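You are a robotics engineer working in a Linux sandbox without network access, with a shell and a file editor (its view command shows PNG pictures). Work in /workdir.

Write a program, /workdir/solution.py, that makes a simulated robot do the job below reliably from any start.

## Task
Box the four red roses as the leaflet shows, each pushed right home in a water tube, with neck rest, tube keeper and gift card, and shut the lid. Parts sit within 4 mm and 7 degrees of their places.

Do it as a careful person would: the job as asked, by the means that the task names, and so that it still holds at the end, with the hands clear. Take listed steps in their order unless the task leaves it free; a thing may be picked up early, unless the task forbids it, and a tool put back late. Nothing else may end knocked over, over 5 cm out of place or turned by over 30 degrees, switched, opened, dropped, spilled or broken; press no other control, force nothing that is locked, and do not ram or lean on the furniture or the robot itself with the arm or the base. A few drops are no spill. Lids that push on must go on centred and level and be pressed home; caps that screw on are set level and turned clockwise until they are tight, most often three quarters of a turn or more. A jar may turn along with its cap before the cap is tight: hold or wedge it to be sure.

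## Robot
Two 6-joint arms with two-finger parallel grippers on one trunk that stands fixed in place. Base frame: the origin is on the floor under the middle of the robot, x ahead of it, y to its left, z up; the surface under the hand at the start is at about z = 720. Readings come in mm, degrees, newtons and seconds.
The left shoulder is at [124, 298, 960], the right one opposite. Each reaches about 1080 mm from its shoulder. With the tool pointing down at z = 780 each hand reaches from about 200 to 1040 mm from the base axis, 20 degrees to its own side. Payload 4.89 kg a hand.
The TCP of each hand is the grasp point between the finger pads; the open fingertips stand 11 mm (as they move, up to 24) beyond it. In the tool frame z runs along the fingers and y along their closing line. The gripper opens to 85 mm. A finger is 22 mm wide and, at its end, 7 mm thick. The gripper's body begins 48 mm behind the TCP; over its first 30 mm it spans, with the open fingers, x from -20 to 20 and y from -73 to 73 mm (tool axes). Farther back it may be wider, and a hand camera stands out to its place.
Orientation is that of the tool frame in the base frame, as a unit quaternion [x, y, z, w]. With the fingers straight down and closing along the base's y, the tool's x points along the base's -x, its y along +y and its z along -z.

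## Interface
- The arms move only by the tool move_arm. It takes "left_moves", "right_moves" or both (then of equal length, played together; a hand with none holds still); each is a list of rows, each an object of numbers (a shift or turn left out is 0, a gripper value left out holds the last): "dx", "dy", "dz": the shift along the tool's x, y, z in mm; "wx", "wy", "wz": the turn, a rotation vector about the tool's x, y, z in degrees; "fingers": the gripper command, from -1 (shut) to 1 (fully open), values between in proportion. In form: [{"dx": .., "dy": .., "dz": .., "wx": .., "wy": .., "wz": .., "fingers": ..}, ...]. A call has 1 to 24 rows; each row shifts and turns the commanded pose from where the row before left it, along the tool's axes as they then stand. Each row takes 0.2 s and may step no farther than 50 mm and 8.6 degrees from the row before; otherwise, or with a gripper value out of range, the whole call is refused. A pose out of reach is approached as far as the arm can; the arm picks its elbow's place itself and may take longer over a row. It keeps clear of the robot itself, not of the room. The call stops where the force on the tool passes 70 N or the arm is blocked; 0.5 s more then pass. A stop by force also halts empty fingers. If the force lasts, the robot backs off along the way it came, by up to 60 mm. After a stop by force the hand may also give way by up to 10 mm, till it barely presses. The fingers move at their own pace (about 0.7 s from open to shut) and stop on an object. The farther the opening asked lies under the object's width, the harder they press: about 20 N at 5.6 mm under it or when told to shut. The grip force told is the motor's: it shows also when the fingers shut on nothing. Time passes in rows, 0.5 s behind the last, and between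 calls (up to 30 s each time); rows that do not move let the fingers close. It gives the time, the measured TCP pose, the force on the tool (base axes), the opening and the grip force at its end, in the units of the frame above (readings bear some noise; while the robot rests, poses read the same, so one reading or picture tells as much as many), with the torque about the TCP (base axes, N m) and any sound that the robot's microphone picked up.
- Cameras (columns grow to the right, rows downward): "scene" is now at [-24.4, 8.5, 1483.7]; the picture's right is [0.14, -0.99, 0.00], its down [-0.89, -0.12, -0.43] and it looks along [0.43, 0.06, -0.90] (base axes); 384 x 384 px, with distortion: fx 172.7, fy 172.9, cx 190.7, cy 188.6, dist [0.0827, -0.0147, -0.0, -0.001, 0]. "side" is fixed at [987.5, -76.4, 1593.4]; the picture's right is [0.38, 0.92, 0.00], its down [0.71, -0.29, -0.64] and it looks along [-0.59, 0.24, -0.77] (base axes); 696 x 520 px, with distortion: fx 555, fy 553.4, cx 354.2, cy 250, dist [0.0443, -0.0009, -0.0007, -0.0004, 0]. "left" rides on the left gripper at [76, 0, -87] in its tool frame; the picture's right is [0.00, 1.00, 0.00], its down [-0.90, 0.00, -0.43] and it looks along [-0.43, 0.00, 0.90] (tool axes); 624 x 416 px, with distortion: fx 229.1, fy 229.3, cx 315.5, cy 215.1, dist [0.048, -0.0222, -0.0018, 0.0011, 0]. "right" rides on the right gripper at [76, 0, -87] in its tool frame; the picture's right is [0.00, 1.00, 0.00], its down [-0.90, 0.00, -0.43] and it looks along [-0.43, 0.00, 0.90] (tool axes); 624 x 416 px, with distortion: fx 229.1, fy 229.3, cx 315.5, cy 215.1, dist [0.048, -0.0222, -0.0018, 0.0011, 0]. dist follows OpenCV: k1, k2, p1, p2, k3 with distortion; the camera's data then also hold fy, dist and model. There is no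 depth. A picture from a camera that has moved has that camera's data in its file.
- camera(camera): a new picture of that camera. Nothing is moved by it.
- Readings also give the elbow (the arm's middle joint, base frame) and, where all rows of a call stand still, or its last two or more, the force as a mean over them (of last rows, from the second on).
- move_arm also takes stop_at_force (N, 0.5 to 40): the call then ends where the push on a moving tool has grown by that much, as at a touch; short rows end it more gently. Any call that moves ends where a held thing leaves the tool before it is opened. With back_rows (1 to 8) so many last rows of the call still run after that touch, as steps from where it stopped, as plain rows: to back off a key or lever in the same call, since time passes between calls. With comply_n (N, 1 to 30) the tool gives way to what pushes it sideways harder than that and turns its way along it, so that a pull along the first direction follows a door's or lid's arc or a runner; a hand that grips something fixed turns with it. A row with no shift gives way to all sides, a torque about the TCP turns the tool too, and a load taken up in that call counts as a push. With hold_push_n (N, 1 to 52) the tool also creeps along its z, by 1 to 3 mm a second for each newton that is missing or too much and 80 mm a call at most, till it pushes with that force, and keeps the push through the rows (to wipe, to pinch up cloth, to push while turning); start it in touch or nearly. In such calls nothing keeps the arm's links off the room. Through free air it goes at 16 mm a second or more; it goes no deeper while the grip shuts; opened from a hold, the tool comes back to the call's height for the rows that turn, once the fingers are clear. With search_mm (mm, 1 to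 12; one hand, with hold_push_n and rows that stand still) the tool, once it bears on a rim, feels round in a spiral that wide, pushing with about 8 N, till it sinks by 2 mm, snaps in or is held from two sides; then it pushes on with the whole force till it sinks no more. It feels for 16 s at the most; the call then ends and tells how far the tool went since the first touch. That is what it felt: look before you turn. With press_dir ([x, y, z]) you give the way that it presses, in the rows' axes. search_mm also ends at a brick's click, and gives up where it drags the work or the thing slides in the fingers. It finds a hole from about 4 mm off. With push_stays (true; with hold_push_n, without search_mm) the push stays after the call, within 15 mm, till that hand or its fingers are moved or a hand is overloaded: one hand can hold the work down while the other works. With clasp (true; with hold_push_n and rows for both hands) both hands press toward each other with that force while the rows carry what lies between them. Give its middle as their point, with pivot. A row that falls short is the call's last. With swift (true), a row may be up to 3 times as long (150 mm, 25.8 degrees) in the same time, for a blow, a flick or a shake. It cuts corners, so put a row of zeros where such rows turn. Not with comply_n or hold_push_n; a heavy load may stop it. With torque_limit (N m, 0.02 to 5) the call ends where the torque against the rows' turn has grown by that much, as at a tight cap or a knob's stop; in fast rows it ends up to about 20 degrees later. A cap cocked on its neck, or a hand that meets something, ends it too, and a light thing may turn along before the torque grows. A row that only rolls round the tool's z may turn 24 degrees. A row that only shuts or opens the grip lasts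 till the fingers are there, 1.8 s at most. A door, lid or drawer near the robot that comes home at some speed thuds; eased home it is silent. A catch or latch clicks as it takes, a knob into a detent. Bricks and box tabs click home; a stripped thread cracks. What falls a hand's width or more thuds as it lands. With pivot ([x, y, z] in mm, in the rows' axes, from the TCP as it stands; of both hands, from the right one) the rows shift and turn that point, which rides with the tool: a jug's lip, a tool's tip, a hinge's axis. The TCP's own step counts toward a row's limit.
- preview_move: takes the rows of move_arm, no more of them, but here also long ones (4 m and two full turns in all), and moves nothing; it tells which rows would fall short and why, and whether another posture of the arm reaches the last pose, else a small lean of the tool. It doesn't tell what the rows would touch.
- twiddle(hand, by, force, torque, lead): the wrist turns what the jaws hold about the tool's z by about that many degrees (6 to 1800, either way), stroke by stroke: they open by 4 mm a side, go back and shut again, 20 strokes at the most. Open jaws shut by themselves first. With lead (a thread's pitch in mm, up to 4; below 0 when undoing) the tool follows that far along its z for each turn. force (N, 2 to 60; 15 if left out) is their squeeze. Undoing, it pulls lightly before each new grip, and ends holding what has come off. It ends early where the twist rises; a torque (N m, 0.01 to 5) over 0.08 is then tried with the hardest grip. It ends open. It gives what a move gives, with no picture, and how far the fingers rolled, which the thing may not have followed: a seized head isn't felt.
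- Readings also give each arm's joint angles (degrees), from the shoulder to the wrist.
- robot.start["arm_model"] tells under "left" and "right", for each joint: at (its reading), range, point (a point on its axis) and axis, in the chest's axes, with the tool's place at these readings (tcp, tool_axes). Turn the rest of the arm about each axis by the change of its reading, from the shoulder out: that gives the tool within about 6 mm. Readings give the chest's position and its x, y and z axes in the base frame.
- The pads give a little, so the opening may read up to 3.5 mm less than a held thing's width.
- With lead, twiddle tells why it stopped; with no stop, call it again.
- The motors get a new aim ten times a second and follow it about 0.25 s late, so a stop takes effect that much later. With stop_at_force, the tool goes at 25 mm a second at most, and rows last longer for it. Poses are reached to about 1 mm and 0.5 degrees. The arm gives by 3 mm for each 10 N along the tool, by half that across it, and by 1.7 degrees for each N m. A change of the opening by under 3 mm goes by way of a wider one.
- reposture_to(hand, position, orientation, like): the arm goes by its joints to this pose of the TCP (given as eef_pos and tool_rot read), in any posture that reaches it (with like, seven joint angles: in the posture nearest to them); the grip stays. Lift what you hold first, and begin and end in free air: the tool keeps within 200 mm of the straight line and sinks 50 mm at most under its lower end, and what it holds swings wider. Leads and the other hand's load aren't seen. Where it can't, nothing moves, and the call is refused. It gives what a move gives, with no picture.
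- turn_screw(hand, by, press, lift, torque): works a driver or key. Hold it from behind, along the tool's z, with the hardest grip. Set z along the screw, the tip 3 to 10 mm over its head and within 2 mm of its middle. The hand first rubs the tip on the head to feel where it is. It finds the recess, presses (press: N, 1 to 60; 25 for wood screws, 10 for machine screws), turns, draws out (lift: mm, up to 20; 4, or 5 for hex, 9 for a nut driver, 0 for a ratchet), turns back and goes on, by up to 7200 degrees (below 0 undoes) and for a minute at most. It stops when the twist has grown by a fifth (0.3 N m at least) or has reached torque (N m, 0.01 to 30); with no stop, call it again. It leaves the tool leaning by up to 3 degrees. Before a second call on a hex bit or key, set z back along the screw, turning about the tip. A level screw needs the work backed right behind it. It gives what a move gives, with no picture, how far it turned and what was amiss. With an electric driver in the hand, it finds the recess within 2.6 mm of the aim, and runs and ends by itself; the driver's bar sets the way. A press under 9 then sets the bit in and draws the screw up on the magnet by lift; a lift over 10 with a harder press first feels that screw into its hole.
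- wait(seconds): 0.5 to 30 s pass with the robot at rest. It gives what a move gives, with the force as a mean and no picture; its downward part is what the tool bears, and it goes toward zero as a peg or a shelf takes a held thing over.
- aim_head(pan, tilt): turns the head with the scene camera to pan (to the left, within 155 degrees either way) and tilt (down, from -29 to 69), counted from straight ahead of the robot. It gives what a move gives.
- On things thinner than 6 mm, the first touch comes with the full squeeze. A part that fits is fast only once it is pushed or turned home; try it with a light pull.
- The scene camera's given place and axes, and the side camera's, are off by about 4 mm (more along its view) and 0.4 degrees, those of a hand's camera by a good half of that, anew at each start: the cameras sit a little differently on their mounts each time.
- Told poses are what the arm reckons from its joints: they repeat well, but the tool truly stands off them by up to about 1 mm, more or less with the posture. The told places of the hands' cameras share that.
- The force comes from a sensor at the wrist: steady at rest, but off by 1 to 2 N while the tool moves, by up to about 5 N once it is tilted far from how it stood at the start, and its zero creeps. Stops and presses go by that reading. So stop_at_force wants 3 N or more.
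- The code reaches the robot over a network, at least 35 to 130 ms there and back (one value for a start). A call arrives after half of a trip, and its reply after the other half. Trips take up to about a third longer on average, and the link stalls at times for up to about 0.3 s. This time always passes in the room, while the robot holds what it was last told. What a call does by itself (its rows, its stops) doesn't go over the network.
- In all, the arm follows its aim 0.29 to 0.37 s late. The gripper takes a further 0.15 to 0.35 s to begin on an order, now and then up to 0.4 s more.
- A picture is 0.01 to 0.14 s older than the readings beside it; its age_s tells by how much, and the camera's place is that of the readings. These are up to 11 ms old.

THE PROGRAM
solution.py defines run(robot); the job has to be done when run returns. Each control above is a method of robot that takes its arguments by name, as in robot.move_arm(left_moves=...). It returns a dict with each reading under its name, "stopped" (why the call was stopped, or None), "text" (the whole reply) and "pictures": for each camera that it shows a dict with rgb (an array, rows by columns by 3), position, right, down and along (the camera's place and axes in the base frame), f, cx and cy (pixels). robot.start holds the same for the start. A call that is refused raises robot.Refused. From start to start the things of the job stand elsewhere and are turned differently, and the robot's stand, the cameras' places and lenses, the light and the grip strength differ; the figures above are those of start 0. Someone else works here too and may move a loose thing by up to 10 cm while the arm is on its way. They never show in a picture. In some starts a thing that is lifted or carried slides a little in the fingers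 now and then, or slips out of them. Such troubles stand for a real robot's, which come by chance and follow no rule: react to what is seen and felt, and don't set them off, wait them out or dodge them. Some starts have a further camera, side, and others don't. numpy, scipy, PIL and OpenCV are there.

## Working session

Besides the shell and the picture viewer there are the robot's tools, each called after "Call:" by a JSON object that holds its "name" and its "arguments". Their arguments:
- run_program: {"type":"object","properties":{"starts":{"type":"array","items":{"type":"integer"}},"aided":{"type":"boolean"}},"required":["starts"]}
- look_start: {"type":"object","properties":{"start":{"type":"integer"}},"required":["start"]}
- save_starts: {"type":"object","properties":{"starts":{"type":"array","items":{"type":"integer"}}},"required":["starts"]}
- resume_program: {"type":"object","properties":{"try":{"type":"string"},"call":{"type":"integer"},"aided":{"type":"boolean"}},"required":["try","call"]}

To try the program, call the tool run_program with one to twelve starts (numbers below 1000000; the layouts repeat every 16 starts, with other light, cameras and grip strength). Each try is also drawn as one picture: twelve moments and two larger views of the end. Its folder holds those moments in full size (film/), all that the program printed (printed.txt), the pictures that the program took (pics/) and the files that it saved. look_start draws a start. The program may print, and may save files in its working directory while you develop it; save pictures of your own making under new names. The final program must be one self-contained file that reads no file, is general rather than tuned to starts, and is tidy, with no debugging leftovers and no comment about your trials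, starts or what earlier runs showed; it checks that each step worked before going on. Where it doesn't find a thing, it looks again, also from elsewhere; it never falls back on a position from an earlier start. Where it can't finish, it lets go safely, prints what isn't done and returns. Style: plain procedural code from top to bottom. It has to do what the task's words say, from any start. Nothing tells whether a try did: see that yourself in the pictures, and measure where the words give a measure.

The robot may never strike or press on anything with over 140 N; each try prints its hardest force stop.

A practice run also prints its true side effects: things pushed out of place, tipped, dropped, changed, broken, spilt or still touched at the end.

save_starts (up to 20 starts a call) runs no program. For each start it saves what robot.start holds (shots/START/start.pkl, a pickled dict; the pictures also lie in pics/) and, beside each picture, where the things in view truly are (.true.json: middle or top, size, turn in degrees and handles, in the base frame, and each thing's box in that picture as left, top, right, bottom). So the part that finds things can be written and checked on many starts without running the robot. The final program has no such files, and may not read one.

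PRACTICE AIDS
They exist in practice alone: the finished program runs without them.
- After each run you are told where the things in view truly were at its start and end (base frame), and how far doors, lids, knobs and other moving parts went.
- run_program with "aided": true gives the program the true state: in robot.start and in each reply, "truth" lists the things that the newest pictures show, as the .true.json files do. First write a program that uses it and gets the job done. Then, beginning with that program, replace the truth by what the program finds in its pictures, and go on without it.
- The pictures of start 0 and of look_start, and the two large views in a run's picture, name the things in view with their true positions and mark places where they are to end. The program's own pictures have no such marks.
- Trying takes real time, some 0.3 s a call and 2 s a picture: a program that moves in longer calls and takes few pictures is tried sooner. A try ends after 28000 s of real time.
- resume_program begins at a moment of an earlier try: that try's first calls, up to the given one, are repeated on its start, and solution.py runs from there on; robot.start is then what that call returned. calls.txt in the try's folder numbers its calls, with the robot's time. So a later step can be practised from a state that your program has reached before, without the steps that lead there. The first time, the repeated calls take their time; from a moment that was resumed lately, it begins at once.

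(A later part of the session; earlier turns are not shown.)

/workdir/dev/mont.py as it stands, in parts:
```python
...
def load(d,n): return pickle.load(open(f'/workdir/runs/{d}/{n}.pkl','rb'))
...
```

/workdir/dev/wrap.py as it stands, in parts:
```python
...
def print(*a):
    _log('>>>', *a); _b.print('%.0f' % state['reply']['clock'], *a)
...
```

View /workdir/runs/019_start2/film.png

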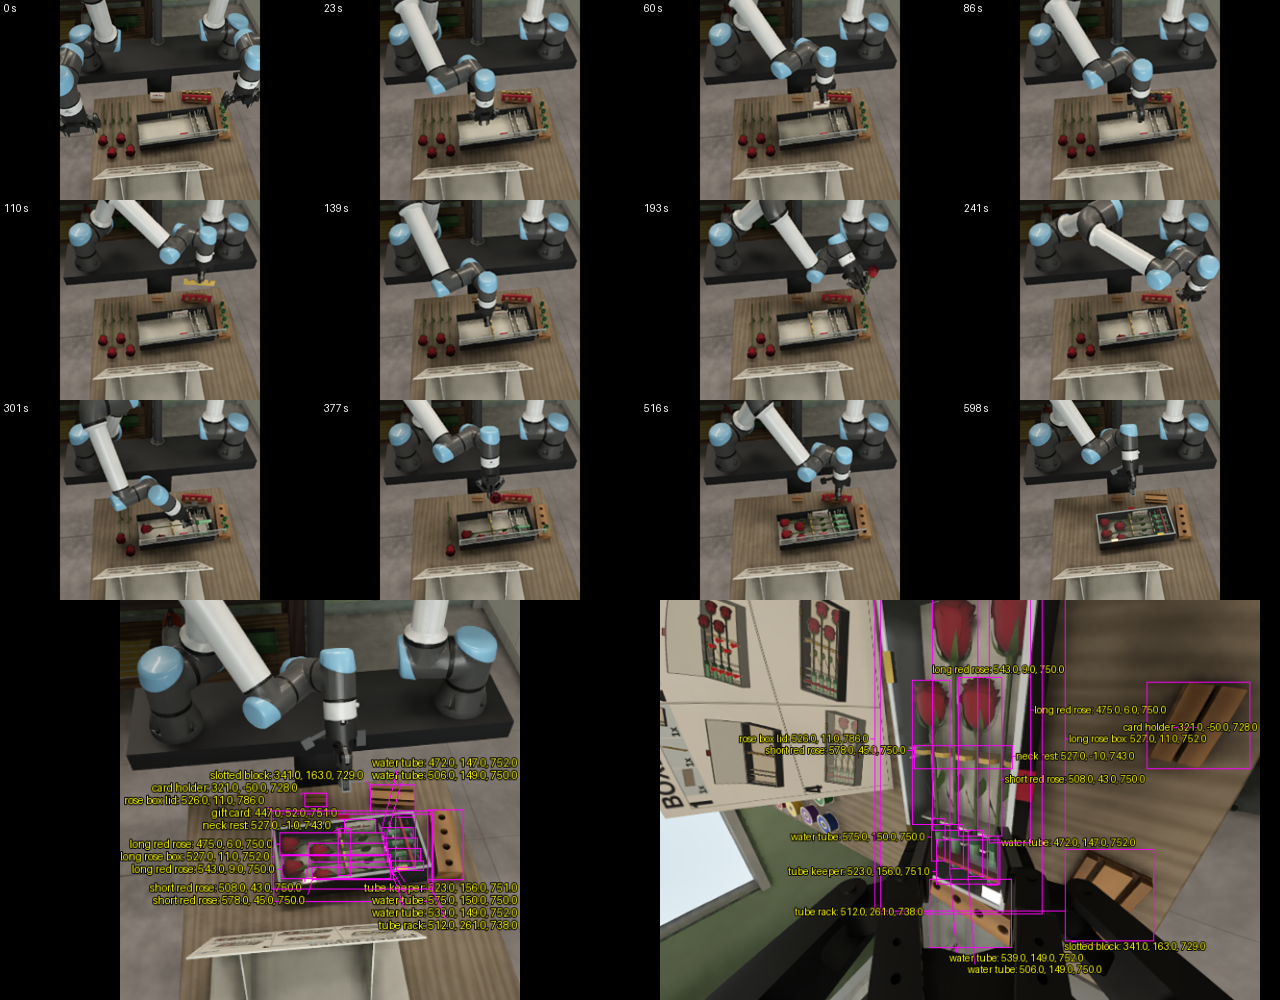

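```bash
cd /workdir && cut -c1-150 runs/019_start2/out.txt | grep -v LOOK
```

```text
   0.0 ===== clearing the view
   5.5 ===== finding the box
  10.5   fit find_box/fit_box q=0.80 d -3.7 3.6 0.0 a 1.9 @ 523.6 11.7 720.0
  28.2   fit find_box/fit_mount q=0.87 d 0.3 5.4 0.0 a 0.4 @ 529.0 11.6 720.0
  28.2 ===== gift card
  36.8   fit take_part/find_part/find_standing q=0.79 d -2.1 2.2 -0.3 a 2.5 @ 317.4 -49.2 753.0
  36.8   fit take_part/find_part/find_standing q=0.79 d -2.5 1.7 -0.3 a 14.5 @ 317.4 -49.2 753.0
  36.8   fit take_part/find_part/find_standing q=0.79 d -1.6 2.6 -0.4 a 9.4 @ 317.5 -49.2 753.0
  44.0   fit take_part/pinch_standing q=0.94 d -1.7 1.1 -0.2 a 0.1 @ 318.7 -47.7 753.0
  63.1   fit pocket_card/hover_over_box/box_stays/fit_box q=0.98 d 0.0 -0.8 0.0 a 0.0 @ 528.3 11.6 720.0
  82.9   fit inspect/box_stays/fit_box q=1.00 d -0.0 -0.5 0.0 a 0.1 @ 528.5 11.7 720.0
  82.9   fit is_seated q=1.00 d -0.1 1.2 -0.4 a 0.3 @ 450.5 52.3 750.8
  82.9 ===== neck rest
  90.9   fit take_part/find_part/find_standing q=0.85 d 4.4 3.7 0.0 a 0.0 @ 324.4 166.2 745.0
  97.8   fit take_part/pinch_standing q=0.96 d 0.2 -0.5 0.0 a 0.0 @ 323.8 166.2 745.0
 116.2   fit slot_plate/hover_over_box/box_stays/fit_box q=0.77 d -0.1 0.2 0.0 a 0.0 @ 529.2 11.8 720.0
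 130.2   touch slot_plate left -0.8 -0.1 -4.8 
 139.8   fit inspect/box_stays/fit_box q=0.94 d -0.1 -0.2 0.0 a 0.1 @ 528.9 11.8 720.0
 139.8   fit is_seated q=0.94 d 0.1 1.2 -2.3 a 0.3 @ 529.3 -1.3 740.9
 139.8 ===== rose 1
 147.8   fit find_rose/find_roses/fit_rose q=0.98 d -3.5 1.4 -0.0 a 0.7 @ 315.5 -213.5 722.8
 147.8   fit find_rose/find_roses/fit_rose q=0.98 d -1.4 -0.2 0.0 a 0.1 @ 315.5 -256.6 722.9
 147.8   fit find_rose/find_roses/fit_rose q=0.95 d -1.0 -1.3 -0.0 a 0.5 @ 314.9 -342.4 722.9
 147.8   fit find_rose/find_roses/fit_rose q=1.00 d -3.1 -1.5 -0.0 a 0.7 @ 315.1 -299.7 722.8
 154.5   fit find_tube/find_tubes q=0.94 d 0.0 0.2 -3.0 a 0.0 @ 581.0 250.3 738.5
 154.5   fit find_tube/find_tubes q=0.98 d 0.0 0.7 -1.6 a 0.0 @ 535.0 257.2 738.5
 154.5   fit find_tube/find_tubes q=0.98 d -0.0 1.3 1.4 a 0.0 @ 442.9 270.6 738.5
 154.5   fit find_tube/find_tubes q=0.98 d 0.0 0.9 -0.4 a 0.0 @ 488.9 263.9 738.5
 164.6   fit take_rose/measure_rose/fit_rose q=0.76 d 0.0 -0.3 -0.0 a 0.1 @ 314.9 -342.7 722.9
 164.6   fit take_rose/measure_rose/fit_rose q=0.80 d 0.0 0.0 -2.0 a 1.0 @ 315.1 -342.7 720.9
 164.6   fit take_rose/measure_rose/fit_rose q=0.77 d 0.0 -0.1 -0.0 a 0.0 @ 315.1 -342.7 723.0
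 164.6    lying_cut_end 0.0
 170.5   touch take_rose left -0.7 1.0 -1.5 
 175.5    held_cut_end -0.2
 184.7    held_cut_end 0.0
 184.7   fit push_into_tube q=0.88 d 2.6 -0.1 -0.2 a 0.0 @ 443.2 270.5 741.1
 184.7   fit push_into_tube q=0.80 d 0.0 0.5 -0.7 a 0.0 @ 443.8 271.0 740.5
 197.8    heard: snap push_into_tube/move/move/play
 197.8   touch push_into_tube left -0.2 0.5 -7.0 
 210.7   fit lay_rose/hover_over_box/box_stays/fit_box q=0.71 d 0.8 -0.5 0.0 a 0.1 @ 528.6 10.8 720.0
 210.7   fit lay_rose q=0.84 d -0.1 0.9 1.1 a 2.0 @ 575.7 177.4 801.8
 218.6   touch lay_rose left -0.3 -0.1 -4.5 
 224.2   fit lay_rose/tube_offset q=0.76 d -0.6 -0.2 0.0 a 0.3 @ 575.4 178.0 750.5
 224.2    tube_offset -0.6 -0.1
 224.2 ===== rose 2
 232.2   fit find_rose/find_roses/fit_rose q=0.97 d -3.1 0.9 -0.0 a 0.4 @ 316.0 -214.6 722.8
 232.2   fit find_rose/find_roses/fit_rose q=0.96 d -1.4 -0.4 -0.0 a 0.0 @ 315.9 -257.5 722.9
 232.2   fit find_rose/find_roses/fit_rose q=1.00 d -3.5 -1.0 -0.0 a 0.2 @ 315.4 -300.7 722.8
 238.7   fit find_tube/find_tubes q=0.94 d 0.0 0.4 -2.8 a 0.0 @ 581.1 250.3 738.5
 238.7   fit find_tube/find_tubes q=1.00 d 0.0 0.8 -1.8 a 0.0 @ 535.4 257.4 738.5
 238.7   fit find_tube/find_tubes q=0.98 d 0.0 0.9 -0.3 a 0.0 @ 489.3 264.3 738.5
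 248.5   fit take_rose/measure_rose/fit_rose q=0.77 d 0.0 1.2 -0.0 a 0.2 @ 315.4 -299.5 722.8
 248.5   fit take_rose/measure_rose/fit_rose q=0.83 d 0.0 0.0 -1.1 a 0.5 @ 315.4 -299.4 721.7
 248.5   fit take_rose/measure_rose/fit_rose q=0.77 d 0.0 -0.1 -0.0 a 0.0 @ 315.4 -299.5 723.0
 248.5    lying_cut_end -0.8
 256.4   touch take_rose left -1.9 0.4 -3.3 
 262.7    held_cut_end 0.5
 271.8    held_cut_end 0.0
 271.8   fit push_into_tube q=0.87 d 2.4 0.1 0.3 a 0.0 @ 489.0 264.3 740.9
 271.8   fit push_into_tube q=0.83 d 0.0 0.5 -0.4 a 0.0 @ 489.4 264.8 740.5
 283.7    heard: snap push_into_tube/move/move/play
 283.7   touch push_into_tube left 0.4 -0.0 -6.9 
 297.6   fit lay_rose/hover_over_box/box_stays/fit_box q=0.92 d 1.1 -1.2 0.0 a 0.1 @ 527.9 10.5 720.0
 304.6   fit lay_rose/hover_over_box/box_stays/fit_box q=0.93 d 0.0 0.4 0.0 a 0.0 @ 528.3 10.5 720.0
 304.6   fit lay_rose q=0.94 d 1.0 0.7 3.0 a 1.8 @ 541.1 174.8 803.7
 312.5   touch lay_rose left -0.1 0.7 -4.2 
 318.1   fit lay_rose/tube_offset q=0.85 d -0.6 -0.1 0.0 a 0.2 @ 540.8 176.0 750.5
 318.1    tube_offset -0.6 -0.1
 318.1 ===== rose 3
 325.9   fit find_rose/find_roses/fit_rose q=1.00 d -3.2 1.4 -0.0 a 0.5 @ 315.8 -213.9 722.8
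 325.9   fit find_rose/find_roses/fit_rose q=0.97 d -1.5 -0.7 0.0 a 0.2 @ 315.9 -257.4 722.9
 332.3   fit find_tube/find_tubes q=0.94 d 0.0 0.4 -2.7 a 0.0 @ 581.1 250.7 738.5
 332.3   fit find_tube/find_tubes q=1.00 d 0.0 0.7 -1.4 a 0.0 @ 535.1 257.6 738.5
 341.9   fit take_rose/measure_rose/fit_rose q=0.84 d 0.0 0.7 0.0 a 0.1 @ 315.9 -256.6 722.9
 341.9   fit take_rose/measure_rose/fit_rose q=0.86 d 0.0 0.1 -0.7 a 0.2 @ 315.9 -256.6 722.2
 341.9   fit take_rose/measure_rose/fit_rose q=0.84 d 0.0 -0.1 -0.0 a 0.0 @ 315.9 -256.6 723.0
 341.9    lying_cut_end -1.0
 347.4   touch take_rose left -1.4 -0.6 -1.5 
 353.0    held_cut_end 0.2
 361.8    held_cut_end -0.2
 361.8   fit push_into_tube q=0.86 d 3.1 0.0 1.2 a 0.0 @ 533.9 257.7 741.6
 361.8   fit push_into_tube q=0.81 d 0.0 1.0 -1.3 a 0.0 @ 535.3 258.6 740.5
 370.5    heard: snap push_into_tube/move/move/play
 370.5   touch push_into_tube left 1.1 0.2 -7.1 
 383.2   fit lay_rose/hover_over_box/box_stays/fit_box q=0.92 d 0.4 0.2 0.0 a 0.0 @ 528.0 10.2 720.0
 383.2   fit lay_rose q=0.94 d 1.0 0.6 2.2 a 1.4 @ 508.0 173.1 802.5
 387.6   touch lay_rose left -0.2 0.1 -4.4 
 393.6   fit lay_rose/tube_offset q=0.93 d -1.3 0.6 0.0 a 0.4 @ 507.5 175.9 750.5
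 393.6    tube_offset -1.3 0.4
 393.6 ===== rose 4
 401.4   fit find_rose/find_roses/fit_rose q=1.00 d -3.1 -2.3 -0.0 a 0.4 @ 316.2 -214.1 722.8
 407.7   fit find_tube/find_tubes q=0.94 d 0.0 0.4 -2.5 a 0.0 @ 581.3 251.0 738.5
 417.7   fit take_rose/measure_rose/fit_rose q=0.95 d 0.0 0.5 0.0 a 0.2 @ 316.2 -213.6 722.8
 417.7   fit take_rose/measure_rose/fit_rose q=0.98 d 0.0 -0.0 0.1 a 0.2 @ 316.2 -213.6 722.9
 417.7   fit take_rose/measure_rose/fit_rose q=0.95 d 0.0 -0.0 -0.0 a 0.0 @ 316.2 -213.6 723.0
 417.7    lying_cut_end -1.0
 424.0   touch take_rose left -4.3 1.7 -5.7 
 436.4   fit take_rose/measure_rose/fit_rose q=0.76 d 0.0 1.2 0.0 a 0.8 @ 315.1 -231.4 722.9
 436.4   fit take_rose/measure_rose/fit_rose q=0.82 d 0.0 0.1 -0.8 a 0.7 @ 315.1 -231.3 722.1
 436.4   fit take_rose/measure_rose/fit_rose q=0.77 d 0.0 -0.1 -0.0 a 0.0 @ 315.1 -231.4 723.0
 436.4    lying_cut_end -0.8
 444.4   touch take_rose left -1.7 -0.2 -3.2 
 449.5    held_cut_end 0.2
 458.6    held_cut_end 0.0
 458.6   fit push_into_tube q=0.86 d 3.4 0.2 2.2 a 0.0 @ 579.0 251.2 741.9
 458.6   fit push_into_tube q=0.83 d 0.0 1.1 -1.5 a 0.0 @ 580.5 252.3 740.5
 467.1    heard: snap push_into_tube/move/move/play
 467.1   touch push_into_tube left 0.6 0.9 -6.9 
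 484.5   fit lay_rose/hover_over_box/box_stays/fit_box q=0.95 d 0.7 0.2 0.0 a 0.1 @ 528.1 9.8 720.0
 484.5   fit lay_rose q=0.89 d 0.1 0.4 1.1 a 1.5 @ 473.2 174.2 801.9
 488.9   touch lay_rose left -0.1 0.2 -4.1 
 494.4   fit lay_rose/tube_offset q=0.94 d -0.3 -0.1 0.0 a 0.3 @ 472.8 174.0 750.5
 494.4    tube_offset -0.3 0.0
 494.4 ===== tube keeper
 502.1   fit take_part/find_part/find_standing q=0.92 d 3.6 1.9 0.0 a 1.8 @ 359.1 159.7 753.0
 508.6   fit take_part/pinch_standing q=0.80 d -1.1 0.1 0.0 a 1.0 @ 359.4 160.7 753.0
 530.0   fit slot_plate/hover_over_box/box_stays/fit_box q=0.65 d -0.7 0.2 0.0 a 0.1 @ 528.1 11.2 720.0
 538.3   touch slot_plate left -0.3 -0.0 -4.5 
 547.7   fit inspect/box_stays/fit_box q=0.75 d -0.0 0.1 0.0 a 0.0 @ 528.0 10.5 720.0
 547.7   fit is_seated q=0.54 d -0.5 0.5 -2.3 a 0.4 @ 524.9 155.0 748.9
 547.7 ===== lid
 550.8   fit shut_lid/inspect/box_stays/fit_box q=0.77 d -0.0 -0.1 0.0 a 0.0 @ 527.7 10.5 720.0
 550.8   fit shut_lid/tube_offset q=0.79 d 0.2 1.1 0.0 a 0.2 @ 576.1 176.0 750.5
 550.8    tube_offset 0.2 1.0
 550.8   fit shut_lid/tube_offset q=0.77 d 1.3 -0.6 0.0 a 0.2 @ 540.4 174.1 750.5
 550.8    tube_offset 1.3 -0.5
 550.8   fit shut_lid/tube_offset q=0.81 d -0.4 0.5 0.0 a 0.4 @ 507.4 175.0 750.5
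 550.8    tube_offset -0.4 0.3
 550.8   fit shut_lid/tube_offset q=0.77 d 1.0 -0.6 0.0 a 0.2 @ 472.4 172.7 750.5
 550.8    tube_offset 1.0 -0.6
 562.4   fit shut_lid/box_stays/fit_box q=0.77 d -1.0 0.8 0.0 a 0.0 @ 528.6 11.5 720.0
 595.7   fit shut_lid q=0.94 d -1.8 -0.0 -0.4 a 0.0 @ 435.4 10.1 785.1
 598.1 >>> The roses are boxed and the lid is shut.
```

```bash
cd /workdir && ls runs/019_start2 | grep -v '^v[0-9]'; ls runs/019_start2/film; cat runs/019_start2/printed.txt | head -5; du -sh runs/019_start2; python - <<'E'
import pickle
L=pickle.load(open('/workdir/runs/019_start2/log.pkl','rb'))
t=[l for l in L if l[5]][-1][5]
for x in t[:3]: print(x)
print([x['name'] for x in t])
E
```

```text
calls.txt
film
film.png
log.pkl
out.txt
pics
printed.txt
solution.py
00_0s.png
01_23s.png
02_60s.png
03_86s.png
04_110s.png
05_139s.png
06_193s.png
07_241s.png
08_301s.png
09_377s.png
10_516s.png
11_598s.png
598 The roses are boxed and the lid is shut.
40M	runs/019_start2
{'name': 'long rose box', 'centre': [527.0, 11.0, 752.0], 'size': [366.0, 168.0, 64.0], 'yaw': -88.0, 'tilt': 0, 'foot_top_z': [720.0, 784.0]}
{'name': 'neck rest', 'centre': [527.0, -1.0, 743.0], 'size': [160.0, 6.0, 38.0], 'yaw': -179.0, 'tilt': 0, 'foot_top_z': [724.0, 762.0]}
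{'name': 'tube keeper', 'centre': [523.0, 156.0, 751.0], 'size': [160.0, 6.0, 54.0], 'yaw': -179.0, 'tilt': 0, 'foot_top_z': [724.0, 778.0]}
['long rose box', 'neck rest', 'tube keeper', 'gift card', 'water tube', 'water tube', 'water tube', 'water tube', 'long red rose', 'short red rose', 'long red rose', 'short red rose', 'rose box lid', 'card holder', 'slotted block', 'tube rack']
```

Call:
{"name": "run_program", "arguments": {"starts": [0,1,3,4,5,6,8,10,11,14,15,22], "aided": true}}

```text
start 0: the program ran to its end; ended at 759 s after 557 calls; force stops 0; side effects: none; picture: runs/020_start0/film.png
truly, at the start (base frame, mm): long rose box middle [368.0, 111.0, 752.0], turned -91.0 degrees; neck rest middle [187.0, 182.0, 745.0], turned -99.0 degrees; tube keeper middle [222.0, 177.0, 753.0], turned -99.0 degrees; gift card middle [182.0, 23.0, 753.0], turned -81.0 degrees; water tube middle [264.0, 358.0, 766.0], turned -83.0 degrees; water tube middle [310.0, 363.0, 766.0], turned -83.0 degrees; water tube middle [356.0, 368.0, 766.0], turned -83.0 degrees; water tube middle [401.0, 373.0, 766.0], turned -83.0 degrees; long red rose middle [332.0, -114.0, 733.0], turned 0.0 degrees; short red rose middle [297.0, -157.0, 734.0], turned 0.0 degrees; long red rose middle [332.0, -200.0, 733.0], turned 0.0 degrees; short red rose middle [297.0, -243.0, 734.0], turned 0.0 degrees; rose box leaflet middle [638.0, 80.0, 853.0], turned -95.0 degrees; rose box lid middle [486.0, 109.0, 863.0], turned to 112.0 degrees (shut 0.0, open 112.0); tube rack middle [333.0, 366.0, 738.0], turned -83.0 degrees
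truly, at the end (base frame, mm): long rose box middle [367.0, 111.0, 752.0], turned -91.0 degrees; neck rest middle [368.0, 99.0, 743.0], turned 179.0 degrees; tube keeper middle [370.0, 257.0, 751.0], turned 179.0 degrees; gift card middle [290.0, 154.0, 751.0], turned -91.0 degrees; water tube middle [422.0, 248.0, 750.0], turned 179.0 degrees; water tube middle [388.0, 249.0, 752.0], turned 179.0 degrees; water tube middle [353.0, 250.0, 750.0], turned 179.0 degrees; water tube middle [321.0, 249.0, 752.0], turned 179.0 degrees; long red rose middle [386.0, 108.0, 750.0], turned 35.0 degrees; short red rose middle [420.0, 142.0, 750.0], turned -1.0 degrees; long red rose middle [318.0, 108.0, 750.0], turned 174.0 degrees; short red rose middle [351.0, 144.0, 750.0], turned 1.0 degrees; rose box lid middle [366.0, 111.0, 786.0], turned to -0.0 degrees (shut 0.0, open 112.0); slotted block middle [229.0, 178.0, 729.0], turned -98.0 degrees; card holder middle [207.0, 24.0, 728.0], turned -80.0 degrees; tube rack middle [333.0, 365.0, 738.0], turned -84.0 degrees
truly, parts that move: rose box lid turns from 0 (shut) to 112 (open) degrees: 112 at the start, -0 to 112 on the way, -0 at the end
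458 rose 3: no such rose is in sight.
485 rose 3: no such rose is in sight.
759 The roses are boxed and the lid is shut.

start 1: the program ran to its end; ended at 616 s after 440 calls; force stops 0; side effects: none; picture: runs/020_start1/film.png
truly, at the start (base frame, mm): long rose box middle [374.0, -19.0, 752.0], turned -91.0 degrees; neck rest middle [205.0, 29.0, 745.0], turned -78.0 degrees; tube keeper middle [240.0, 37.0, 753.0], turned -78.0 degrees; gift card middle [225.0, -107.0, 753.0], turned -112.0 degrees; water tube middle [257.0, 213.0, 766.0], turned -85.0 degrees; water tube middle [303.0, 217.0, 766.0], turned -85.0 degrees; water tube middle [349.0, 221.0, 766.0], turned -85.0 degrees; water tube middle [395.0, 225.0, 766.0], turned -85.0 degrees; long red rose middle [332.0, -264.0, 733.0], turned 0.0 degrees; short red rose middle [297.0, -307.0, 734.0], turned 0.0 degrees; long red rose middle [332.0, -350.0, 733.0], turned 0.0 degrees; short red rose middle [297.0, -393.0, 734.0], turned 0.0 degrees; rose box lid middle [491.0, -21.0, 863.0], turned to 112.0 degrees (shut 0.0, open 112.0); rose box leaflet middle [627.0, -139.0, 853.0], turned -88.0 degrees; tube rack middle [326.0, 219.0, 738.0], turned -85.0 degrees; satin reel middle [818.0, 115.0, 733.0], turned -180.0 degrees
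truly, at the end (base frame, mm): long rose box middle [372.0, -19.0, 752.0], turned -91.0 degrees; neck rest middle [372.0, -31.0, 743.0], turned 179.0 degrees; tube keeper middle [374.0, 126.0, 751.0], turned 179.0 degrees; gift card middle [293.0, 25.0, 751.0], turned -91.0 degrees; water tube middle [425.0, 118.0, 750.0], turned 180.0 degrees; water tube middle [392.0, 119.0, 752.0], turned 179.0 degrees; water tube middle [356.0, 119.0, 750.0], turned 180.0 degrees; water tube middle [324.0, 119.0, 752.0], turned 180.0 degrees; long red rose middle [322.0, -22.0, 750.0], turned 176.0 degrees; short red rose middle [355.0, 13.0, 750.0], turned 0.0 degrees; long red rose middle [389.0, -21.0, 750.0], turned 20.0 degrees; short red rose middle [425.0, 12.0, 750.0], turned 0.0 degrees; rose box lid middle [371.0, -19.0, 786.0], turned to -0.0 degrees (shut 0.0, open 112.0); slotted block middle [229.0, 34.0, 729.0], turned -78.0 degrees; card holder middle [228.0, -108.0, 728.0], turned -112.0 degrees; tube rack middle [325.0, 218.0, 738.0], turned -85.0 degrees
truly, parts that move: rose box lid turns from 0 (shut) to 112 (open) degrees: 112 at the start, -0 to 112 on the way, -0 at the end
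616 The roses are boxed and the lid is shut.

start 3: the program ran to its end; ended at 776 s after 624 calls; force stops 0; side effects: none; picture: runs/020_start3/film.png
truly, at the start (base frame, mm): long rose box middle [394.0, 71.0, 752.0], turned -89.0 degrees; neck rest middle [220.0, 155.0, 745.0], turned -81.0 degrees; tube keeper middle [256.0, 161.0, 753.0], turned -81.0 degrees; gift card middle [258.0, -34.0, 753.0], turned -102.0 degrees; water tube middle [349.0, 307.0, 766.0], turned -85.0 degrees; water tube middle [395.0, 312.0, 766.0], turned -85.0 degrees; water tube middle [441.0, 316.0, 766.0], turned -85.0 degrees; water tube middle [486.0, 320.0, 766.0], turned -85.0 degrees; long red rose middle [382.0, -164.0, 733.0], turned 0.0 degrees; short red rose middle [347.0, -207.0, 734.0], turned 0.0 degrees; long red rose middle [382.0, -250.0, 733.0], turned 0.0 degrees; short red rose middle [347.0, -293.0, 734.0], turned 0.0 degrees; rose box lid middle [512.0, 72.0, 863.0], turned to 112.0 degrees (shut 0.0, open 112.0); rose box leaflet middle [715.0, 11.0, 853.0], turned -89.0 degrees; satin reel middle [880.0, 305.0, 733.0], turned 180.0 degrees; satin reel middle [868.0, 215.0, 733.0], turned 180.0 degrees
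truly, at the end (base frame, mm): long rose box middle [394.0, 71.0, 752.0], turned -89.0 degrees; neck rest middle [394.0, 59.0, 743.0], turned -179.0 degrees; tube keeper middle [393.0, 215.0, 751.0], turned -179.0 degrees; gift card middle [315.0, 113.0, 751.0], turned -90.0 degrees; water tube middle [444.0, 209.0, 750.0], turned -179.0 degrees; water tube middle [410.0, 210.0, 752.0], turned -179.0 degrees; water tube middle [376.0, 210.0, 750.0], turned -179.0 degrees; water tube middle [342.0, 207.0, 752.0], turned -179.0 degrees; long red rose middle [343.0, 66.0, 750.0], turned 177.0 degrees; short red rose middle [377.0, 104.0, 750.0], turned 3.0 degrees; long red rose middle [412.0, 70.0, 750.0], turned 75.0 degrees; short red rose middle [445.0, 104.0, 750.0], turned 1.0 degrees; card holder middle [262.0, -35.0, 728.0], turned -102.0 degrees; rose box lid middle [512.0, 73.0, 863.0], turned to 112.0 degrees (shut 0.0, open 112.0); slotted block middle [238.0, 158.0, 729.0], turned -81.0 degrees
truly, parts that move: rose box lid turns from 0 (shut) to 112 (open) degrees: 112 at the start, 112 to 112 on the way, 112 at the end
440 rose 4: it slipped out of the fingers.
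441 The right hand could not be cleared: the arm could not get there.
581 tube keeper: it does not sit in its place.
611 tube keeper: it is not in sight.
638 tube keeper: it is not in sight.
665 tube keeper: it is not in sight.
692 tube keeper: it is not in sight.
718 tube keeper: it is not in sight.
745 tube keeper: it is not in sight.
772 tube keeper: it is not in sight.
776 Not done: tube keeper, lid

start 4: the program ran to its end; ended at 687 s after 491 calls; force stops 0; side effects: none; picture: runs/020_start4/film.png
truly, at the start (base frame, mm): long rose box middle [516.0, -84.0, 752.0], turned -93.0 degrees; neck rest middle [337.0, 3.0, 745.0], turned -94.0 degrees; tube keeper middle [373.0, 0.0, 753.0], turned -94.0 degrees; gift card middle [326.0, -205.0, 753.0], turned -85.0 degrees; water tube middle [287.0, 156.0, 766.0], turned -85.0 degrees; water tube middle [333.0, 160.0, 766.0], turned -85.0 degrees; water tube middle [379.0, 165.0, 766.0], turned -85.0 degrees; water tube middle [425.0, 169.0, 766.0], turned -85.0 degrees; long red rose middle [432.0, -314.0, 733.0], turned 0.0 degrees; short red rose middle [397.0, -357.0, 734.0], turned 0.0 degrees; long red rose middle [432.0, -400.0, 733.0], turned 0.0 degrees; short red rose middle [397.0, -443.0, 734.0], turned 0.0 degrees; rose box lid middle [634.0, -90.0, 863.0], turned to 112.0 degrees (shut 0.0, open 112.0); rose box leaflet middle [732.0, -185.0, 853.0], turned -90.0 degrees; satin reel middle [918.0, 65.0, 733.0], turned -180.0 degrees; satin reel middle [918.0, -25.0, 733.0], turned -180.0 degrees
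truly, at the end (base frame, mm): long rose box middle [515.0, -83.0, 752.0], turned -93.0 degrees; neck rest middle [515.0, -95.0, 743.0], turned 177.0 degrees; tube keeper middle [523.0, 62.0, 751.0], turned 177.0 degrees; gift card middle [438.0, -36.0, 751.0], turned -93.0 degrees; water tube middle [574.0, 52.0, 750.0], turned 177.0 degrees; water tube middle [539.0, 54.0, 752.0], turned 177.0 degrees; water tube middle [506.0, 57.0, 750.0], turned 177.0 degrees; water tube middle [472.0, 58.0, 752.0], turned 177.0 degrees; long red rose middle [464.0, -83.0, 750.0], turned 173.0 degrees; short red rose middle [499.0, -48.0, 750.0], turned -3.0 degrees; long red rose middle [531.0, -86.0, 750.0], turned 29.0 degrees; short red rose middle [568.0, -54.0, 750.0], turned -3.0 degrees; rose box lid middle [513.0, -83.0, 786.0], turned to -0.0 degrees (shut 0.0, open 112.0); slotted block middle [355.0, 1.0, 729.0], turned -94.0 degrees; card holder middle [329.0, -204.0, 728.0], turned -85.0 degrees; tube rack middle [356.0, 163.0, 738.0], turned -85.0 degrees
truly, parts that move: rose box lid turns from 0 (shut) to 112 (open) degrees: 112 at the start, -0 to 112 on the way, -0 at the end
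175 rose 1: it slipped out of the fingers.
176 The right hand could not be cleared: the arm could not get there.
223 rose 1: it has slid in the fingers.
687 The roses are boxed and the lid is shut.

start 5: the program ran to its end; ended at 631 s after 416 calls; force stops 0; side effects: none; picture: runs/020_start5/film.png
truly, at the start (base frame, mm): long rose box middle [401.0, 111.0, 752.0], turned -90.0 degrees; neck rest middle [235.0, 224.0, 745.0], turned -87.0 degrees; tube keeper middle [271.0, 225.0, 753.0], turned -87.0 degrees; gift card middle [241.0, -31.0, 753.0], turned -97.0 degrees; water tube middle [328.0, 352.0, 766.0], turned -88.0 degrees; water tube middle [374.0, 354.0, 766.0], turned -88.0 degrees; water tube middle [420.0, 355.0, 766.0], turned -88.0 degrees; water tube middle [466.0, 357.0, 766.0], turned -88.0 degrees; long red rose middle [382.0, -114.0, 733.0], turned 0.0 degrees; short red rose middle [347.0, -157.0, 734.0], turned 0.0 degrees; long red rose middle [382.0, -200.0, 733.0], turned 0.0 degrees; short red rose middle [347.0, -243.0, 734.0], turned 0.0 degrees; rose box leaflet middle [616.0, 180.0, 853.0], turned -91.0 degrees; rose box lid middle [518.0, 112.0, 863.0], turned to 112.0 degrees (shut 0.0, open 112.0); tube rack middle [397.0, 355.0, 738.0], turned -88.0 degrees; satin reel middle [880.0, 355.0, 733.0], turned 180.0 degrees
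truly, at the end (base frame, mm): long rose box middle [400.0, 111.0, 752.0], turned -90.0 degrees; neck rest middle [400.0, 99.0, 743.0], turned -179.0 degrees; tube keeper middle [400.0, 257.0, 751.0], turned -180.0 degrees; gift card middle [323.0, 155.0, 751.0], turned -90.0 degrees; water tube middle [450.0, 249.0, 750.0], turned -180.0 degrees; water tube middle [417.0, 251.0, 752.0], turned -179.0 degrees; water tube middle [383.0, 250.0, 750.0], turned -180.0 degrees; water tube middle [349.0, 250.0, 752.0], turned -180.0 degrees; long red rose middle [348.0, 110.0, 750.0], turned 177.0 degrees; short red rose middle [383.0, 144.0, 750.0], turned 5.0 degrees; long red rose middle [417.0, 110.0, 750.0], turned 20.0 degrees; short red rose middle [450.0, 144.0, 750.0], turned 0.0 degrees; rose box lid middle [399.0, 111.0, 786.0], turned to -0.0 degrees (shut 0.0, open 112.0); slotted block middle [253.0, 224.0, 729.0], turned -87.0 degrees; card holder middle [244.0, -32.0, 728.0], turned -96.0 degrees; tube rack middle [397.0, 355.0, 738.0], turned -88.0 degrees
truly, parts that move: rose box lid turns from 0 (shut) to 112 (open) degrees: 112 at the start, -0 to 112 on the way, -0 at the end
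245 rose 2: it has slid in the fingers.
631 The roses are boxed and the lid is shut.

start 6: the program ran to its end; ended at 406 s after 329 calls; force stops 0; side effects: none; picture: runs/020_start6/film.png
truly, at the start (base frame, mm): long rose box middle [413.0, 109.0, 752.0], turned -91.0 degrees; neck rest middle [183.0, 238.0, 745.0], turned -91.0 degrees; tube keeper middle [219.0, 237.0, 753.0], turned -91.0 degrees; gift card middle [266.0, 88.0, 753.0], turned -98.0 degrees; water tube middle [291.0, 348.0, 766.0], turned -87.0 degrees; water tube middle [337.0, 350.0, 766.0], turned -87.0 degrees; water tube middle [383.0, 353.0, 766.0], turned -87.0 degrees; water tube middle [429.0, 356.0, 766.0], turned -87.0 degrees; long red rose middle [332.0, -114.0, 733.0], turned 0.0 degrees; short red rose middle [297.0, -157.0, 734.0], turned 0.0 degrees; long red rose middle [332.0, -200.0, 733.0], turned 0.0 degrees; short red rose middle [297.0, -243.0, 734.0], turned 0.0 degrees; tube rack middle [360.0, 352.0, 738.0], turned -87.0 degrees; rose box lid middle [530.0, 107.0, 863.0], turned to 112.0 degrees (shut 0.0, open 112.0); rose box leaflet middle [659.0, -21.0, 853.0], turned -87.0 degrees; slotted block middle [201.0, 237.0, 729.0], turned -91.0 degrees
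truly, at the end (base frame, mm): long rose box middle [413.0, 110.0, 752.0], turned -91.0 degrees; neck rest middle [411.0, 98.0, 743.0], turned 179.0 degrees; tube keeper middle [251.0, 237.0, 753.0], turned -91.0 degrees; gift card middle [335.0, 154.0, 751.0], turned -92.0 degrees; water tube middle [291.0, 348.0, 766.0], turned -87.0 degrees; water tube middle [337.0, 350.0, 766.0], turned -87.0 degrees; water tube middle [383.0, 353.0, 766.0], turned -87.0 degrees; water tube middle [429.0, 356.0, 766.0], turned -87.0 degrees; long red rose middle [332.0, -114.0, 733.0], turned 0.0 degrees; short red rose middle [297.0, -157.0, 734.0], turned 0.0 degrees; long red rose middle [332.0, -200.0, 733.0], turned 0.0 degrees; short red rose middle [297.0, -243.0, 734.0], turned 0.0 degrees; card holder middle [269.0, 87.0, 728.0], turned -98.0 degrees; rose box lid middle [530.0, 107.0, 863.0], turned to 112.0 degrees (shut 0.0, open 112.0)
truly, parts that move: rose box lid turns from 0 (shut) to 112 (open) degrees: 112 at the start, 112 to 112 on the way, 112 at the end
191 rose 1: no such rose is in sight.
221 rose 1: no such rose is in sight.
251 rose 1: no such rose is in sight.
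280 rose 1: no such rose is in sight.
310 rose 1: no such rose is in sight.
341 rose 1: no such rose is in sight.
370 rose 1: no such rose is in sight.
400 rose 1: no such rose is in sight.
406 Not done: rose 1, rose 2, rose 3, rose 4, tube keeper, lid

start 8: the program ran to its end; ended at 898 s after 697 calls; force stops 0; side effects: none; picture: runs/020_start8/film.png
truly, at the start (base frame, mm): long rose box middle [486.0, 22.0, 752.0], turned -91.0 degrees; neck rest middle [309.0, 150.0, 745.0], turned -76.0 degrees; tube keeper middle [343.0, 159.0, 753.0], turned -76.0 degrees; gift card middle [287.0, -98.0, 753.0], turned -96.0 degrees; water tube middle [394.0, 264.0, 758.0], turned -133.0 degrees; water tube middle [479.0, 269.0, 766.0], turned -84.0 degrees; water tube middle [525.0, 274.0, 766.0], turned -84.0 degrees; water tube middle [570.0, 278.0, 766.0], turned -84.0 degrees; long red rose middle [432.0, -214.0, 733.0], turned 0.0 degrees; short red rose middle [397.0, -257.0, 734.0], turned 0.0 degrees; long red rose middle [432.0, -300.0, 733.0], turned 0.0 degrees; short red rose middle [396.0, -343.0, 734.0], turned 0.0 degrees; rose box lid middle [603.0, 19.0, 863.0], turned to 112.0 degrees (shut 0.0, open 112.0); tube rack middle [502.0, 271.0, 738.0], turned -84.0 degrees; rose box leaflet middle [735.0, 25.0, 853.0], turned -88.0 degrees; slotted block middle [326.0, 154.0, 729.0], turned -76.0 degrees
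truly, at the end (base frame, mm): long rose box middle [486.0, 23.0, 752.0], turned -91.0 degrees; neck rest middle [486.0, 11.0, 743.0], turned 179.0 degrees; tube keeper middle [489.0, 167.0, 751.0], turned 179.0 degrees; gift card middle [407.0, 67.0, 751.0], turned -91.0 degrees; water tube middle [541.0, 159.0, 750.0], turned 179.0 degrees; water tube middle [507.0, 161.0, 752.0], turned 179.0 degrees; water tube middle [473.0, 161.0, 750.0], turned 179.0 degrees; water tube middle [439.0, 162.0, 752.0], turned 179.0 degrees; long red rose middle [434.0, 21.0, 750.0], turned 175.0 degrees; short red rose middle [471.0, 55.0, 750.0], turned 1.0 degrees; long red rose middle [504.0, 20.0, 750.0], turned 68.0 degrees; short red rose middle [538.0, 54.0, 750.0], turned -1.0 degrees; card holder middle [288.0, -98.0, 728.0], turned -96.0 degrees; rose box lid middle [603.0, 20.0, 863.0], turned to 112.0 degrees (shut 0.0, open 112.0); slotted block middle [326.0, 154.0, 729.0], turned -76.0 degrees; rose box leaflet middle [735.0, 25.0, 853.0], turned -88.0 degrees
truly, parts that move: rose box lid turns from 0 (shut) to 112 (open) degrees: 112 at the start, 112 to 112 on the way, 112 at the end
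280 rose 2: it has slid in the fingers.
344 rose 2: it has slid in the fingers.
696 tube keeper: it does not sit in its place.
727 tube keeper: it is not in sight.
755 tube keeper: it is not in sight.
783 tube keeper: it is not in sight.
811 tube keeper: it is not in sight.
838 tube keeper: it is not in sight.
866 tube keeper: it is not in sight.
894 tube keeper: it is not in sight.
898 Not done: tube keeper, lid

start 10: the program ran to its end; ended at 849 s after 684 calls; force stops 0; side effects: none; picture: runs/020_start10/film.png
truly, at the start (base frame, mm): long rose box middle [571.0, 23.0, 752.0], turned -92.0 degrees; neck rest middle [394.0, 115.0, 745.0], turned -84.0 degrees; tube keeper middle [429.0, 119.0, 753.0], turned -84.0 degrees; gift card middle [314.0, -95.0, 753.0], turned -87.0 degrees; water tube middle [431.0, 257.0, 766.0], turned -83.0 degrees; water tube middle [477.0, 263.0, 766.0], turned -83.0 degrees; water tube middle [522.0, 268.0, 766.0], turned -83.0 degrees; water tube middle [568.0, 274.0, 766.0], turned -83.0 degrees; long red rose middle [482.0, -214.0, 733.0], turned 0.0 degrees; short red rose middle [447.0, -257.0, 734.0], turned 0.0 degrees; long red rose middle [482.0, -300.0, 733.0], turned 0.0 degrees; short red rose middle [446.0, -343.0, 734.0], turned 0.0 degrees; rose box lid middle [688.0, 18.0, 863.0], turned to 112.0 degrees (shut 0.0, open 112.0); tube rack middle [499.0, 266.0, 738.0], turned -83.0 degrees; slotted block middle [411.0, 117.0, 729.0], turned -84.0 degrees; rose box leaflet middle [796.0, 10.0, 853.0], turned -96.0 degrees
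truly, at the end (base frame, mm): long rose box middle [571.0, 23.0, 752.0], turned -92.0 degrees; neck rest middle [570.0, 11.0, 743.0], turned 177.0 degrees; tube keeper middle [578.0, 168.0, 751.0], turned 178.0 degrees; gift card middle [494.0, 67.0, 751.0], turned -92.0 degrees; water tube middle [628.0, 159.0, 750.0], turned 178.0 degrees; water tube middle [595.0, 161.0, 752.0], turned 178.0 degrees; water tube middle [560.0, 162.0, 750.0], turned 178.0 degrees; water tube middle [526.0, 163.0, 752.0], turned 178.0 degrees; long red rose middle [520.0, 23.0, 750.0], turned 174.0 degrees; short red rose middle [556.0, 57.0, 750.0], turned 0.0 degrees; long red rose middle [588.0, 21.0, 750.0], turned 68.0 degrees; short red rose middle [624.0, 53.0, 750.0], turned -2.0 degrees; rose box lid middle [688.0, 18.0, 863.0], turned to 112.0 degrees (shut 0.0, open 112.0); card holder middle [317.0, -95.0, 728.0], turned -86.0 degrees; slotted block middle [412.0, 117.0, 729.0], turned -84.0 degrees; rose box leaflet middle [796.0, 10.0, 853.0], turned -96.0 degrees
truly, parts that move: rose box lid turns from 0 (shut) to 112 (open) degrees: 112 at the start, 112 to 112 on the way, 112 at the end
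194 rose 1: it has slid in the fingers.
257 rose 1: it has slid in the fingers.
660 tube keeper: it does not sit in its place.
690 tube keeper: it is not in sight.
716 tube keeper: it is not in sight.
742 tube keeper: it is not in sight.
768 tube keeper: it is not in sight.
794 tube keeper: it is not in sight.
819 tube keeper: it is not in sight.
845 tube keeper: it is not in sight.
849 Not done: tube keeper, lid

start 11: the program ran to its end; ended at 209 s after 151 calls; force stops 0; side effects: none; picture: runs/020_start11/film.png
truly, at the start (base frame, mm): long rose box middle [510.0, 18.0, 752.0], turned -90.0 degrees; neck rest middle [337.0, 132.0, 745.0], turned -96.0 degrees; tube keeper middle [373.0, 128.0, 753.0], turned -96.0 degrees; gift card middle [339.0, -116.0, 753.0], turned -117.0 degrees; water tube middle [426.0, 265.0, 766.0], turned -94.0 degrees; water tube middle [472.0, 262.0, 766.0], turned -94.0 degrees; water tube middle [518.0, 259.0, 766.0], turned -94.0 degrees; water tube middle [563.0, 255.0, 766.0], turned -94.0 degrees; long red rose middle [482.0, -214.0, 733.0], turned 0.0 degrees; short red rose middle [447.0, -257.0, 734.0], turned 0.0 degrees; long red rose middle [482.0, -300.0, 733.0], turned 0.0 degrees; short red rose middle [446.0, -343.0, 734.0], turned 0.0 degrees; rose box lid middle [627.0, 18.0, 863.0], turned to 112.0 degrees (shut 0.0, open 112.0); rose box leaflet middle [754.0, 73.0, 853.0], turned -86.0 degrees; tube rack middle [495.0, 260.0, 738.0], turned -94.0 degrees; card holder middle [342.0, -118.0, 728.0], turned -117.0 degrees
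truly, at the end (base frame, mm): long rose box middle [510.0, 18.0, 752.0], turned -90.0 degrees; neck rest middle [337.0, 132.0, 745.0], turned -96.0 degrees; tube keeper middle [373.0, 128.0, 753.0], turned -96.0 degrees; gift card middle [432.0, 62.0, 751.0], turned -90.0 degrees; water tube middle [426.0, 265.0, 766.0], turned -94.0 degrees; water tube middle [472.0, 262.0, 766.0], turned -94.0 degrees; water tube middle [518.0, 259.0, 766.0], turned -94.0 degrees; water tube middle [563.0, 255.0, 766.0], turned -94.0 degrees; long red rose middle [482.0, -214.0, 733.0], turned 0.0 degrees; short red rose middle [447.0, -257.0, 734.0], turned 0.0 degrees; long red rose middle [482.0, -300.0, 733.0], turned 0.0 degrees; short red rose middle [446.0, -343.0, 734.0], turned 0.0 degrees; slotted block middle [355.0, 130.0, 729.0], turned -96.0 degrees; tube rack middle [495.0, 260.0, 738.0], turned -94.0 degrees; rose box lid middle [627.0, 18.0, 863.0], turned to 112.0 degrees (shut 0.0, open 112.0); card holder middle [342.0, -118.0, 728.0], turned -117.0 degrees
truly, parts that move: rose box lid turns from 0 (shut) to 112 (open) degrees: 112 at the start, 112 to 112 on the way, 112 at the end
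91 neck rest: it has moved.
107 neck rest: it has moved.
123 neck rest: it has moved.
139 neck rest: it has moved.
156 neck rest: it has moved.
172 neck rest: it has moved.
188 neck rest: it has moved.
204 neck rest: it has moved.
209 Not done: neck rest, rose 1, rose 2, rose 3, rose 4, tube keeper, lid

start 14: the program ran to its end; ended at 751 s after 638 calls; force stops 0; side effects: none; picture: runs/020_start14/film.png
truly, at the start (base frame, mm): long rose box middle [477.0, -23.0, 752.0], turned -91.0 degrees; neck rest middle [266.0, 17.0, 745.0], turned -94.0 degrees; tube keeper middle [302.0, 15.0, 753.0], turned -94.0 degrees; gift card middle [335.0, -131.0, 753.0], turned -83.0 degrees; water tube middle [330.0, 232.0, 758.0], turned 166.0 degrees; water tube middle [442.0, 219.0, 766.0], turned -92.0 degrees; water tube middle [488.0, 218.0, 766.0], turned -92.0 degrees; water tube middle [533.0, 217.0, 766.0], turned -92.0 degrees; long red rose middle [432.0, -264.0, 733.0], turned 0.0 degrees; short red rose middle [397.0, -307.0, 734.0], turned 0.0 degrees; long red rose middle [432.0, -350.0, 733.0], turned 0.0 degrees; short red rose middle [396.0, -393.0, 734.0], turned 0.0 degrees; rose box lid middle [595.0, -25.0, 863.0], turned to 112.0 degrees (shut 0.0, open 112.0); tube rack middle [465.0, 219.0, 738.0], turned -92.0 degrees; rose box leaflet middle [748.0, -93.0, 853.0], turned -95.0 degrees; card holder middle [338.0, -130.0, 728.0], turned -83.0 degrees
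truly, at the end (base frame, mm): long rose box middle [477.0, -23.0, 752.0], turned -91.0 degrees; neck rest middle [477.0, -35.0, 743.0], turned 179.0 degrees; tube keeper middle [479.0, 122.0, 751.0], turned 179.0 degrees; gift card middle [399.0, 22.0, 751.0], turned -91.0 degrees; water tube middle [530.0, 113.0, 750.0], turned -1.0 degrees; water tube middle [497.0, 115.0, 752.0], turned 180.0 degrees; water tube middle [463.0, 116.0, 750.0], turned 179.0 degrees; water tube middle [430.0, 117.0, 752.0], turned 179.0 degrees; long red rose middle [427.0, -23.0, 750.0], turned 175.0 degrees; short red rose middle [461.0, 10.0, 750.0], turned 138.0 degrees; long red rose middle [494.0, -25.0, 750.0], turned 67.0 degrees; short red rose middle [529.0, 8.0, 750.0], turned -1.0 degrees; card holder middle [338.0, -130.0, 728.0], turned -83.0 degrees; rose box lid middle [595.0, -25.0, 863.0], turned to 112.0 degrees (shut 0.0, open 112.0); slotted block middle [284.0, 16.0, 729.0], turned -94.0 degrees; rose box leaflet middle [748.0, -93.0, 853.0], turned -95.0 degrees
truly, parts that move: rose box lid turns from 0 (shut) to 112 (open) degrees: 112 at the start, 112 to 112 on the way, 112 at the end
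343 rose 3: it has slid in the fingers.
567 tube keeper: it does not sit in its place.
597 tube keeper: it is not in sight.
622 tube keeper: it is not in sight.
647 tube keeper: it is not in sight.
672 tube keeper: it is not in sight.
697 tube keeper: it is not in sight.
722 tube keeper: it is not in sight.
747 tube keeper: it is not in sight.
751 Not done: tube keeper, lid

start 15: the program ran to its end; ended at 606 s after 409 calls; force stops 0; side effects: none; picture: runs/020_start15/film.png
truly, at the start (base frame, mm): long rose box middle [514.0, 27.0, 752.0], turned -91.0 degrees; neck rest middle [337.0, 168.0, 745.0], turned -68.0 degrees; tube keeper middle [371.0, 181.0, 753.0], turned -68.0 degrees; gift card middle [312.0, -94.0, 753.0], turned -97.0 degrees; water tube middle [467.0, 280.0, 766.0], turned -91.0 degrees; water tube middle [513.0, 279.0, 766.0], turned -91.0 degrees; water tube middle [559.0, 278.0, 766.0], turned -91.0 degrees; water tube middle [605.0, 278.0, 766.0], turned -91.0 degrees; long red rose middle [482.0, -214.0, 733.0], turned 0.0 degrees; short red rose middle [447.0, -257.0, 734.0], turned 0.0 degrees; long red rose middle [482.0, -300.0, 733.0], turned 0.0 degrees; short red rose middle [446.0, -343.0, 734.0], turned 0.0 degrees; rose box lid middle [632.0, 25.0, 863.0], turned to 112.0 degrees (shut 0.0, open 112.0); tube rack middle [536.0, 279.0, 738.0], turned -91.0 degrees; rose box leaflet middle [783.0, -60.0, 853.0], turned -90.0 degrees; satin reel middle [980.0, 255.0, 733.0], turned 180.0 degrees
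truly, at the end (base frame, mm): long rose box middle [513.0, 27.0, 752.0], turned -92.0 degrees; neck rest middle [513.0, 15.0, 743.0], turned 178.0 degrees; tube keeper middle [517.0, 172.0, 751.0], turned 179.0 degrees; gift card middle [435.0, 72.0, 751.0], turned -92.0 degrees; water tube middle [568.0, 163.0, 750.0], turned 178.0 degrees; water tube middle [534.0, 165.0, 752.0], turned 179.0 degrees; water tube middle [500.0, 167.0, 750.0], turned 178.0 degrees; water tube middle [466.0, 167.0, 752.0], turned 179.0 degrees; long red rose middle [461.0, 26.0, 750.0], turned 175.0 degrees; short red rose middle [497.0, 61.0, 750.0], turned 172.0 degrees; long red rose middle [529.0, 25.0, 750.0], turned 41.0 degrees; short red rose middle [565.0, 57.0, 750.0], turned -2.0 degrees; rose box lid middle [512.0, 27.0, 786.0], turned to -0.0 degrees (shut 0.0, open 112.0); slotted block middle [354.0, 175.0, 729.0], turned -68.0 degrees; card holder middle [315.0, -94.0, 728.0], turned -97.0 degrees; tube rack middle [536.0, 279.0, 738.0], turned -91.0 degrees
truly, parts that move: rose box lid turns from 0 (shut) to 112 (open) degrees: 112 at the start, -0 to 112 on the way, -0 at the end
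248 rose 2: it has slid in the fingers.
606 The roses are boxed and the lid is shut.

start 22: the program ran to its end; ended at 808 s after 658 calls; force stops 0; side effects: none; picture: runs/020_start22/film.png
truly, at the start (base frame, mm): long rose box middle [413.0, 109.0, 752.0], turned -91.0 degrees; neck rest middle [183.0, 238.0, 745.0], turned -91.0 degrees; tube keeper middle [219.0, 237.0, 753.0], turned -91.0 degrees; gift card middle [266.0, 88.0, 753.0], turned -98.0 degrees; water tube middle [291.0, 348.0, 766.0], turned -87.0 degrees; water tube middle [337.0, 350.0, 766.0], turned -87.0 degrees; water tube middle [383.0, 353.0, 766.0], turned -87.0 degrees; water tube middle [429.0, 356.0, 766.0], turned -87.0 degrees; long red rose middle [332.0, -114.0, 733.0], turned 0.0 degrees; short red rose middle [297.0, -157.0, 734.0], turned 0.0 degrees; long red rose middle [332.0, -200.0, 733.0], turned 0.0 degrees; short red rose middle [297.0, -243.0, 734.0], turned 0.0 degrees; rose box leaflet middle [659.0, -21.0, 853.0], turned -87.0 degrees; tube rack middle [360.0, 352.0, 738.0], turned -87.0 degrees; rose box lid middle [530.0, 107.0, 863.0], turned to 112.0 degrees (shut 0.0, open 112.0)
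truly, at the end (base frame, mm): long rose box middle [413.0, 110.0, 752.0], turned -91.0 degrees; neck rest middle [414.0, 98.0, 743.0], turned 179.0 degrees; tube keeper middle [416.0, 255.0, 751.0], turned 179.0 degrees; gift card middle [335.0, 154.0, 751.0], turned -91.0 degrees; water tube middle [466.0, 248.0, 750.0], turned 180.0 degrees; water tube middle [434.0, 249.0, 752.0], turned 180.0 degrees; water tube middle [399.0, 249.0, 750.0], turned 179.0 degrees; water tube middle [366.0, 251.0, 752.0], turned 179.0 degrees; long red rose middle [362.0, 110.0, 750.0], turned 175.0 degrees; short red rose middle [397.0, 143.0, 750.0], turned -1.0 degrees; long red rose middle [432.0, 108.0, 750.0], turned 97.0 degrees; short red rose middle [466.0, 143.0, 750.0], turned 0.0 degrees; rose box lid middle [531.0, 108.0, 863.0], turned to 112.0 degrees (shut 0.0, open 112.0); card holder middle [269.0, 87.0, 728.0], turned -98.0 degrees; slotted block middle [233.0, 237.0, 729.0], turned -91.0 degrees; rose box leaflet middle [659.0, -21.0, 853.0], turned -87.0 degrees
truly, parts that move: rose box lid turns from 0 (shut) to 112 (open) degrees: 112 at the start, 112 to 112 on the way, 112 at the end
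375 rose 3: it has slid in the fingers.
620 tube keeper: it does not sit in its place.
650 tube keeper: it is not in sight.
675 tube keeper: it is not in sight.
701 tube keeper: it is not in sight.
727 tube keeper: it is not in sight.
753 tube keeper: it is not in sight.
779 tube keeper: it is not in sight.
805 tube keeper: it is not in sight.
808 Not done: tube keeper, lid
```

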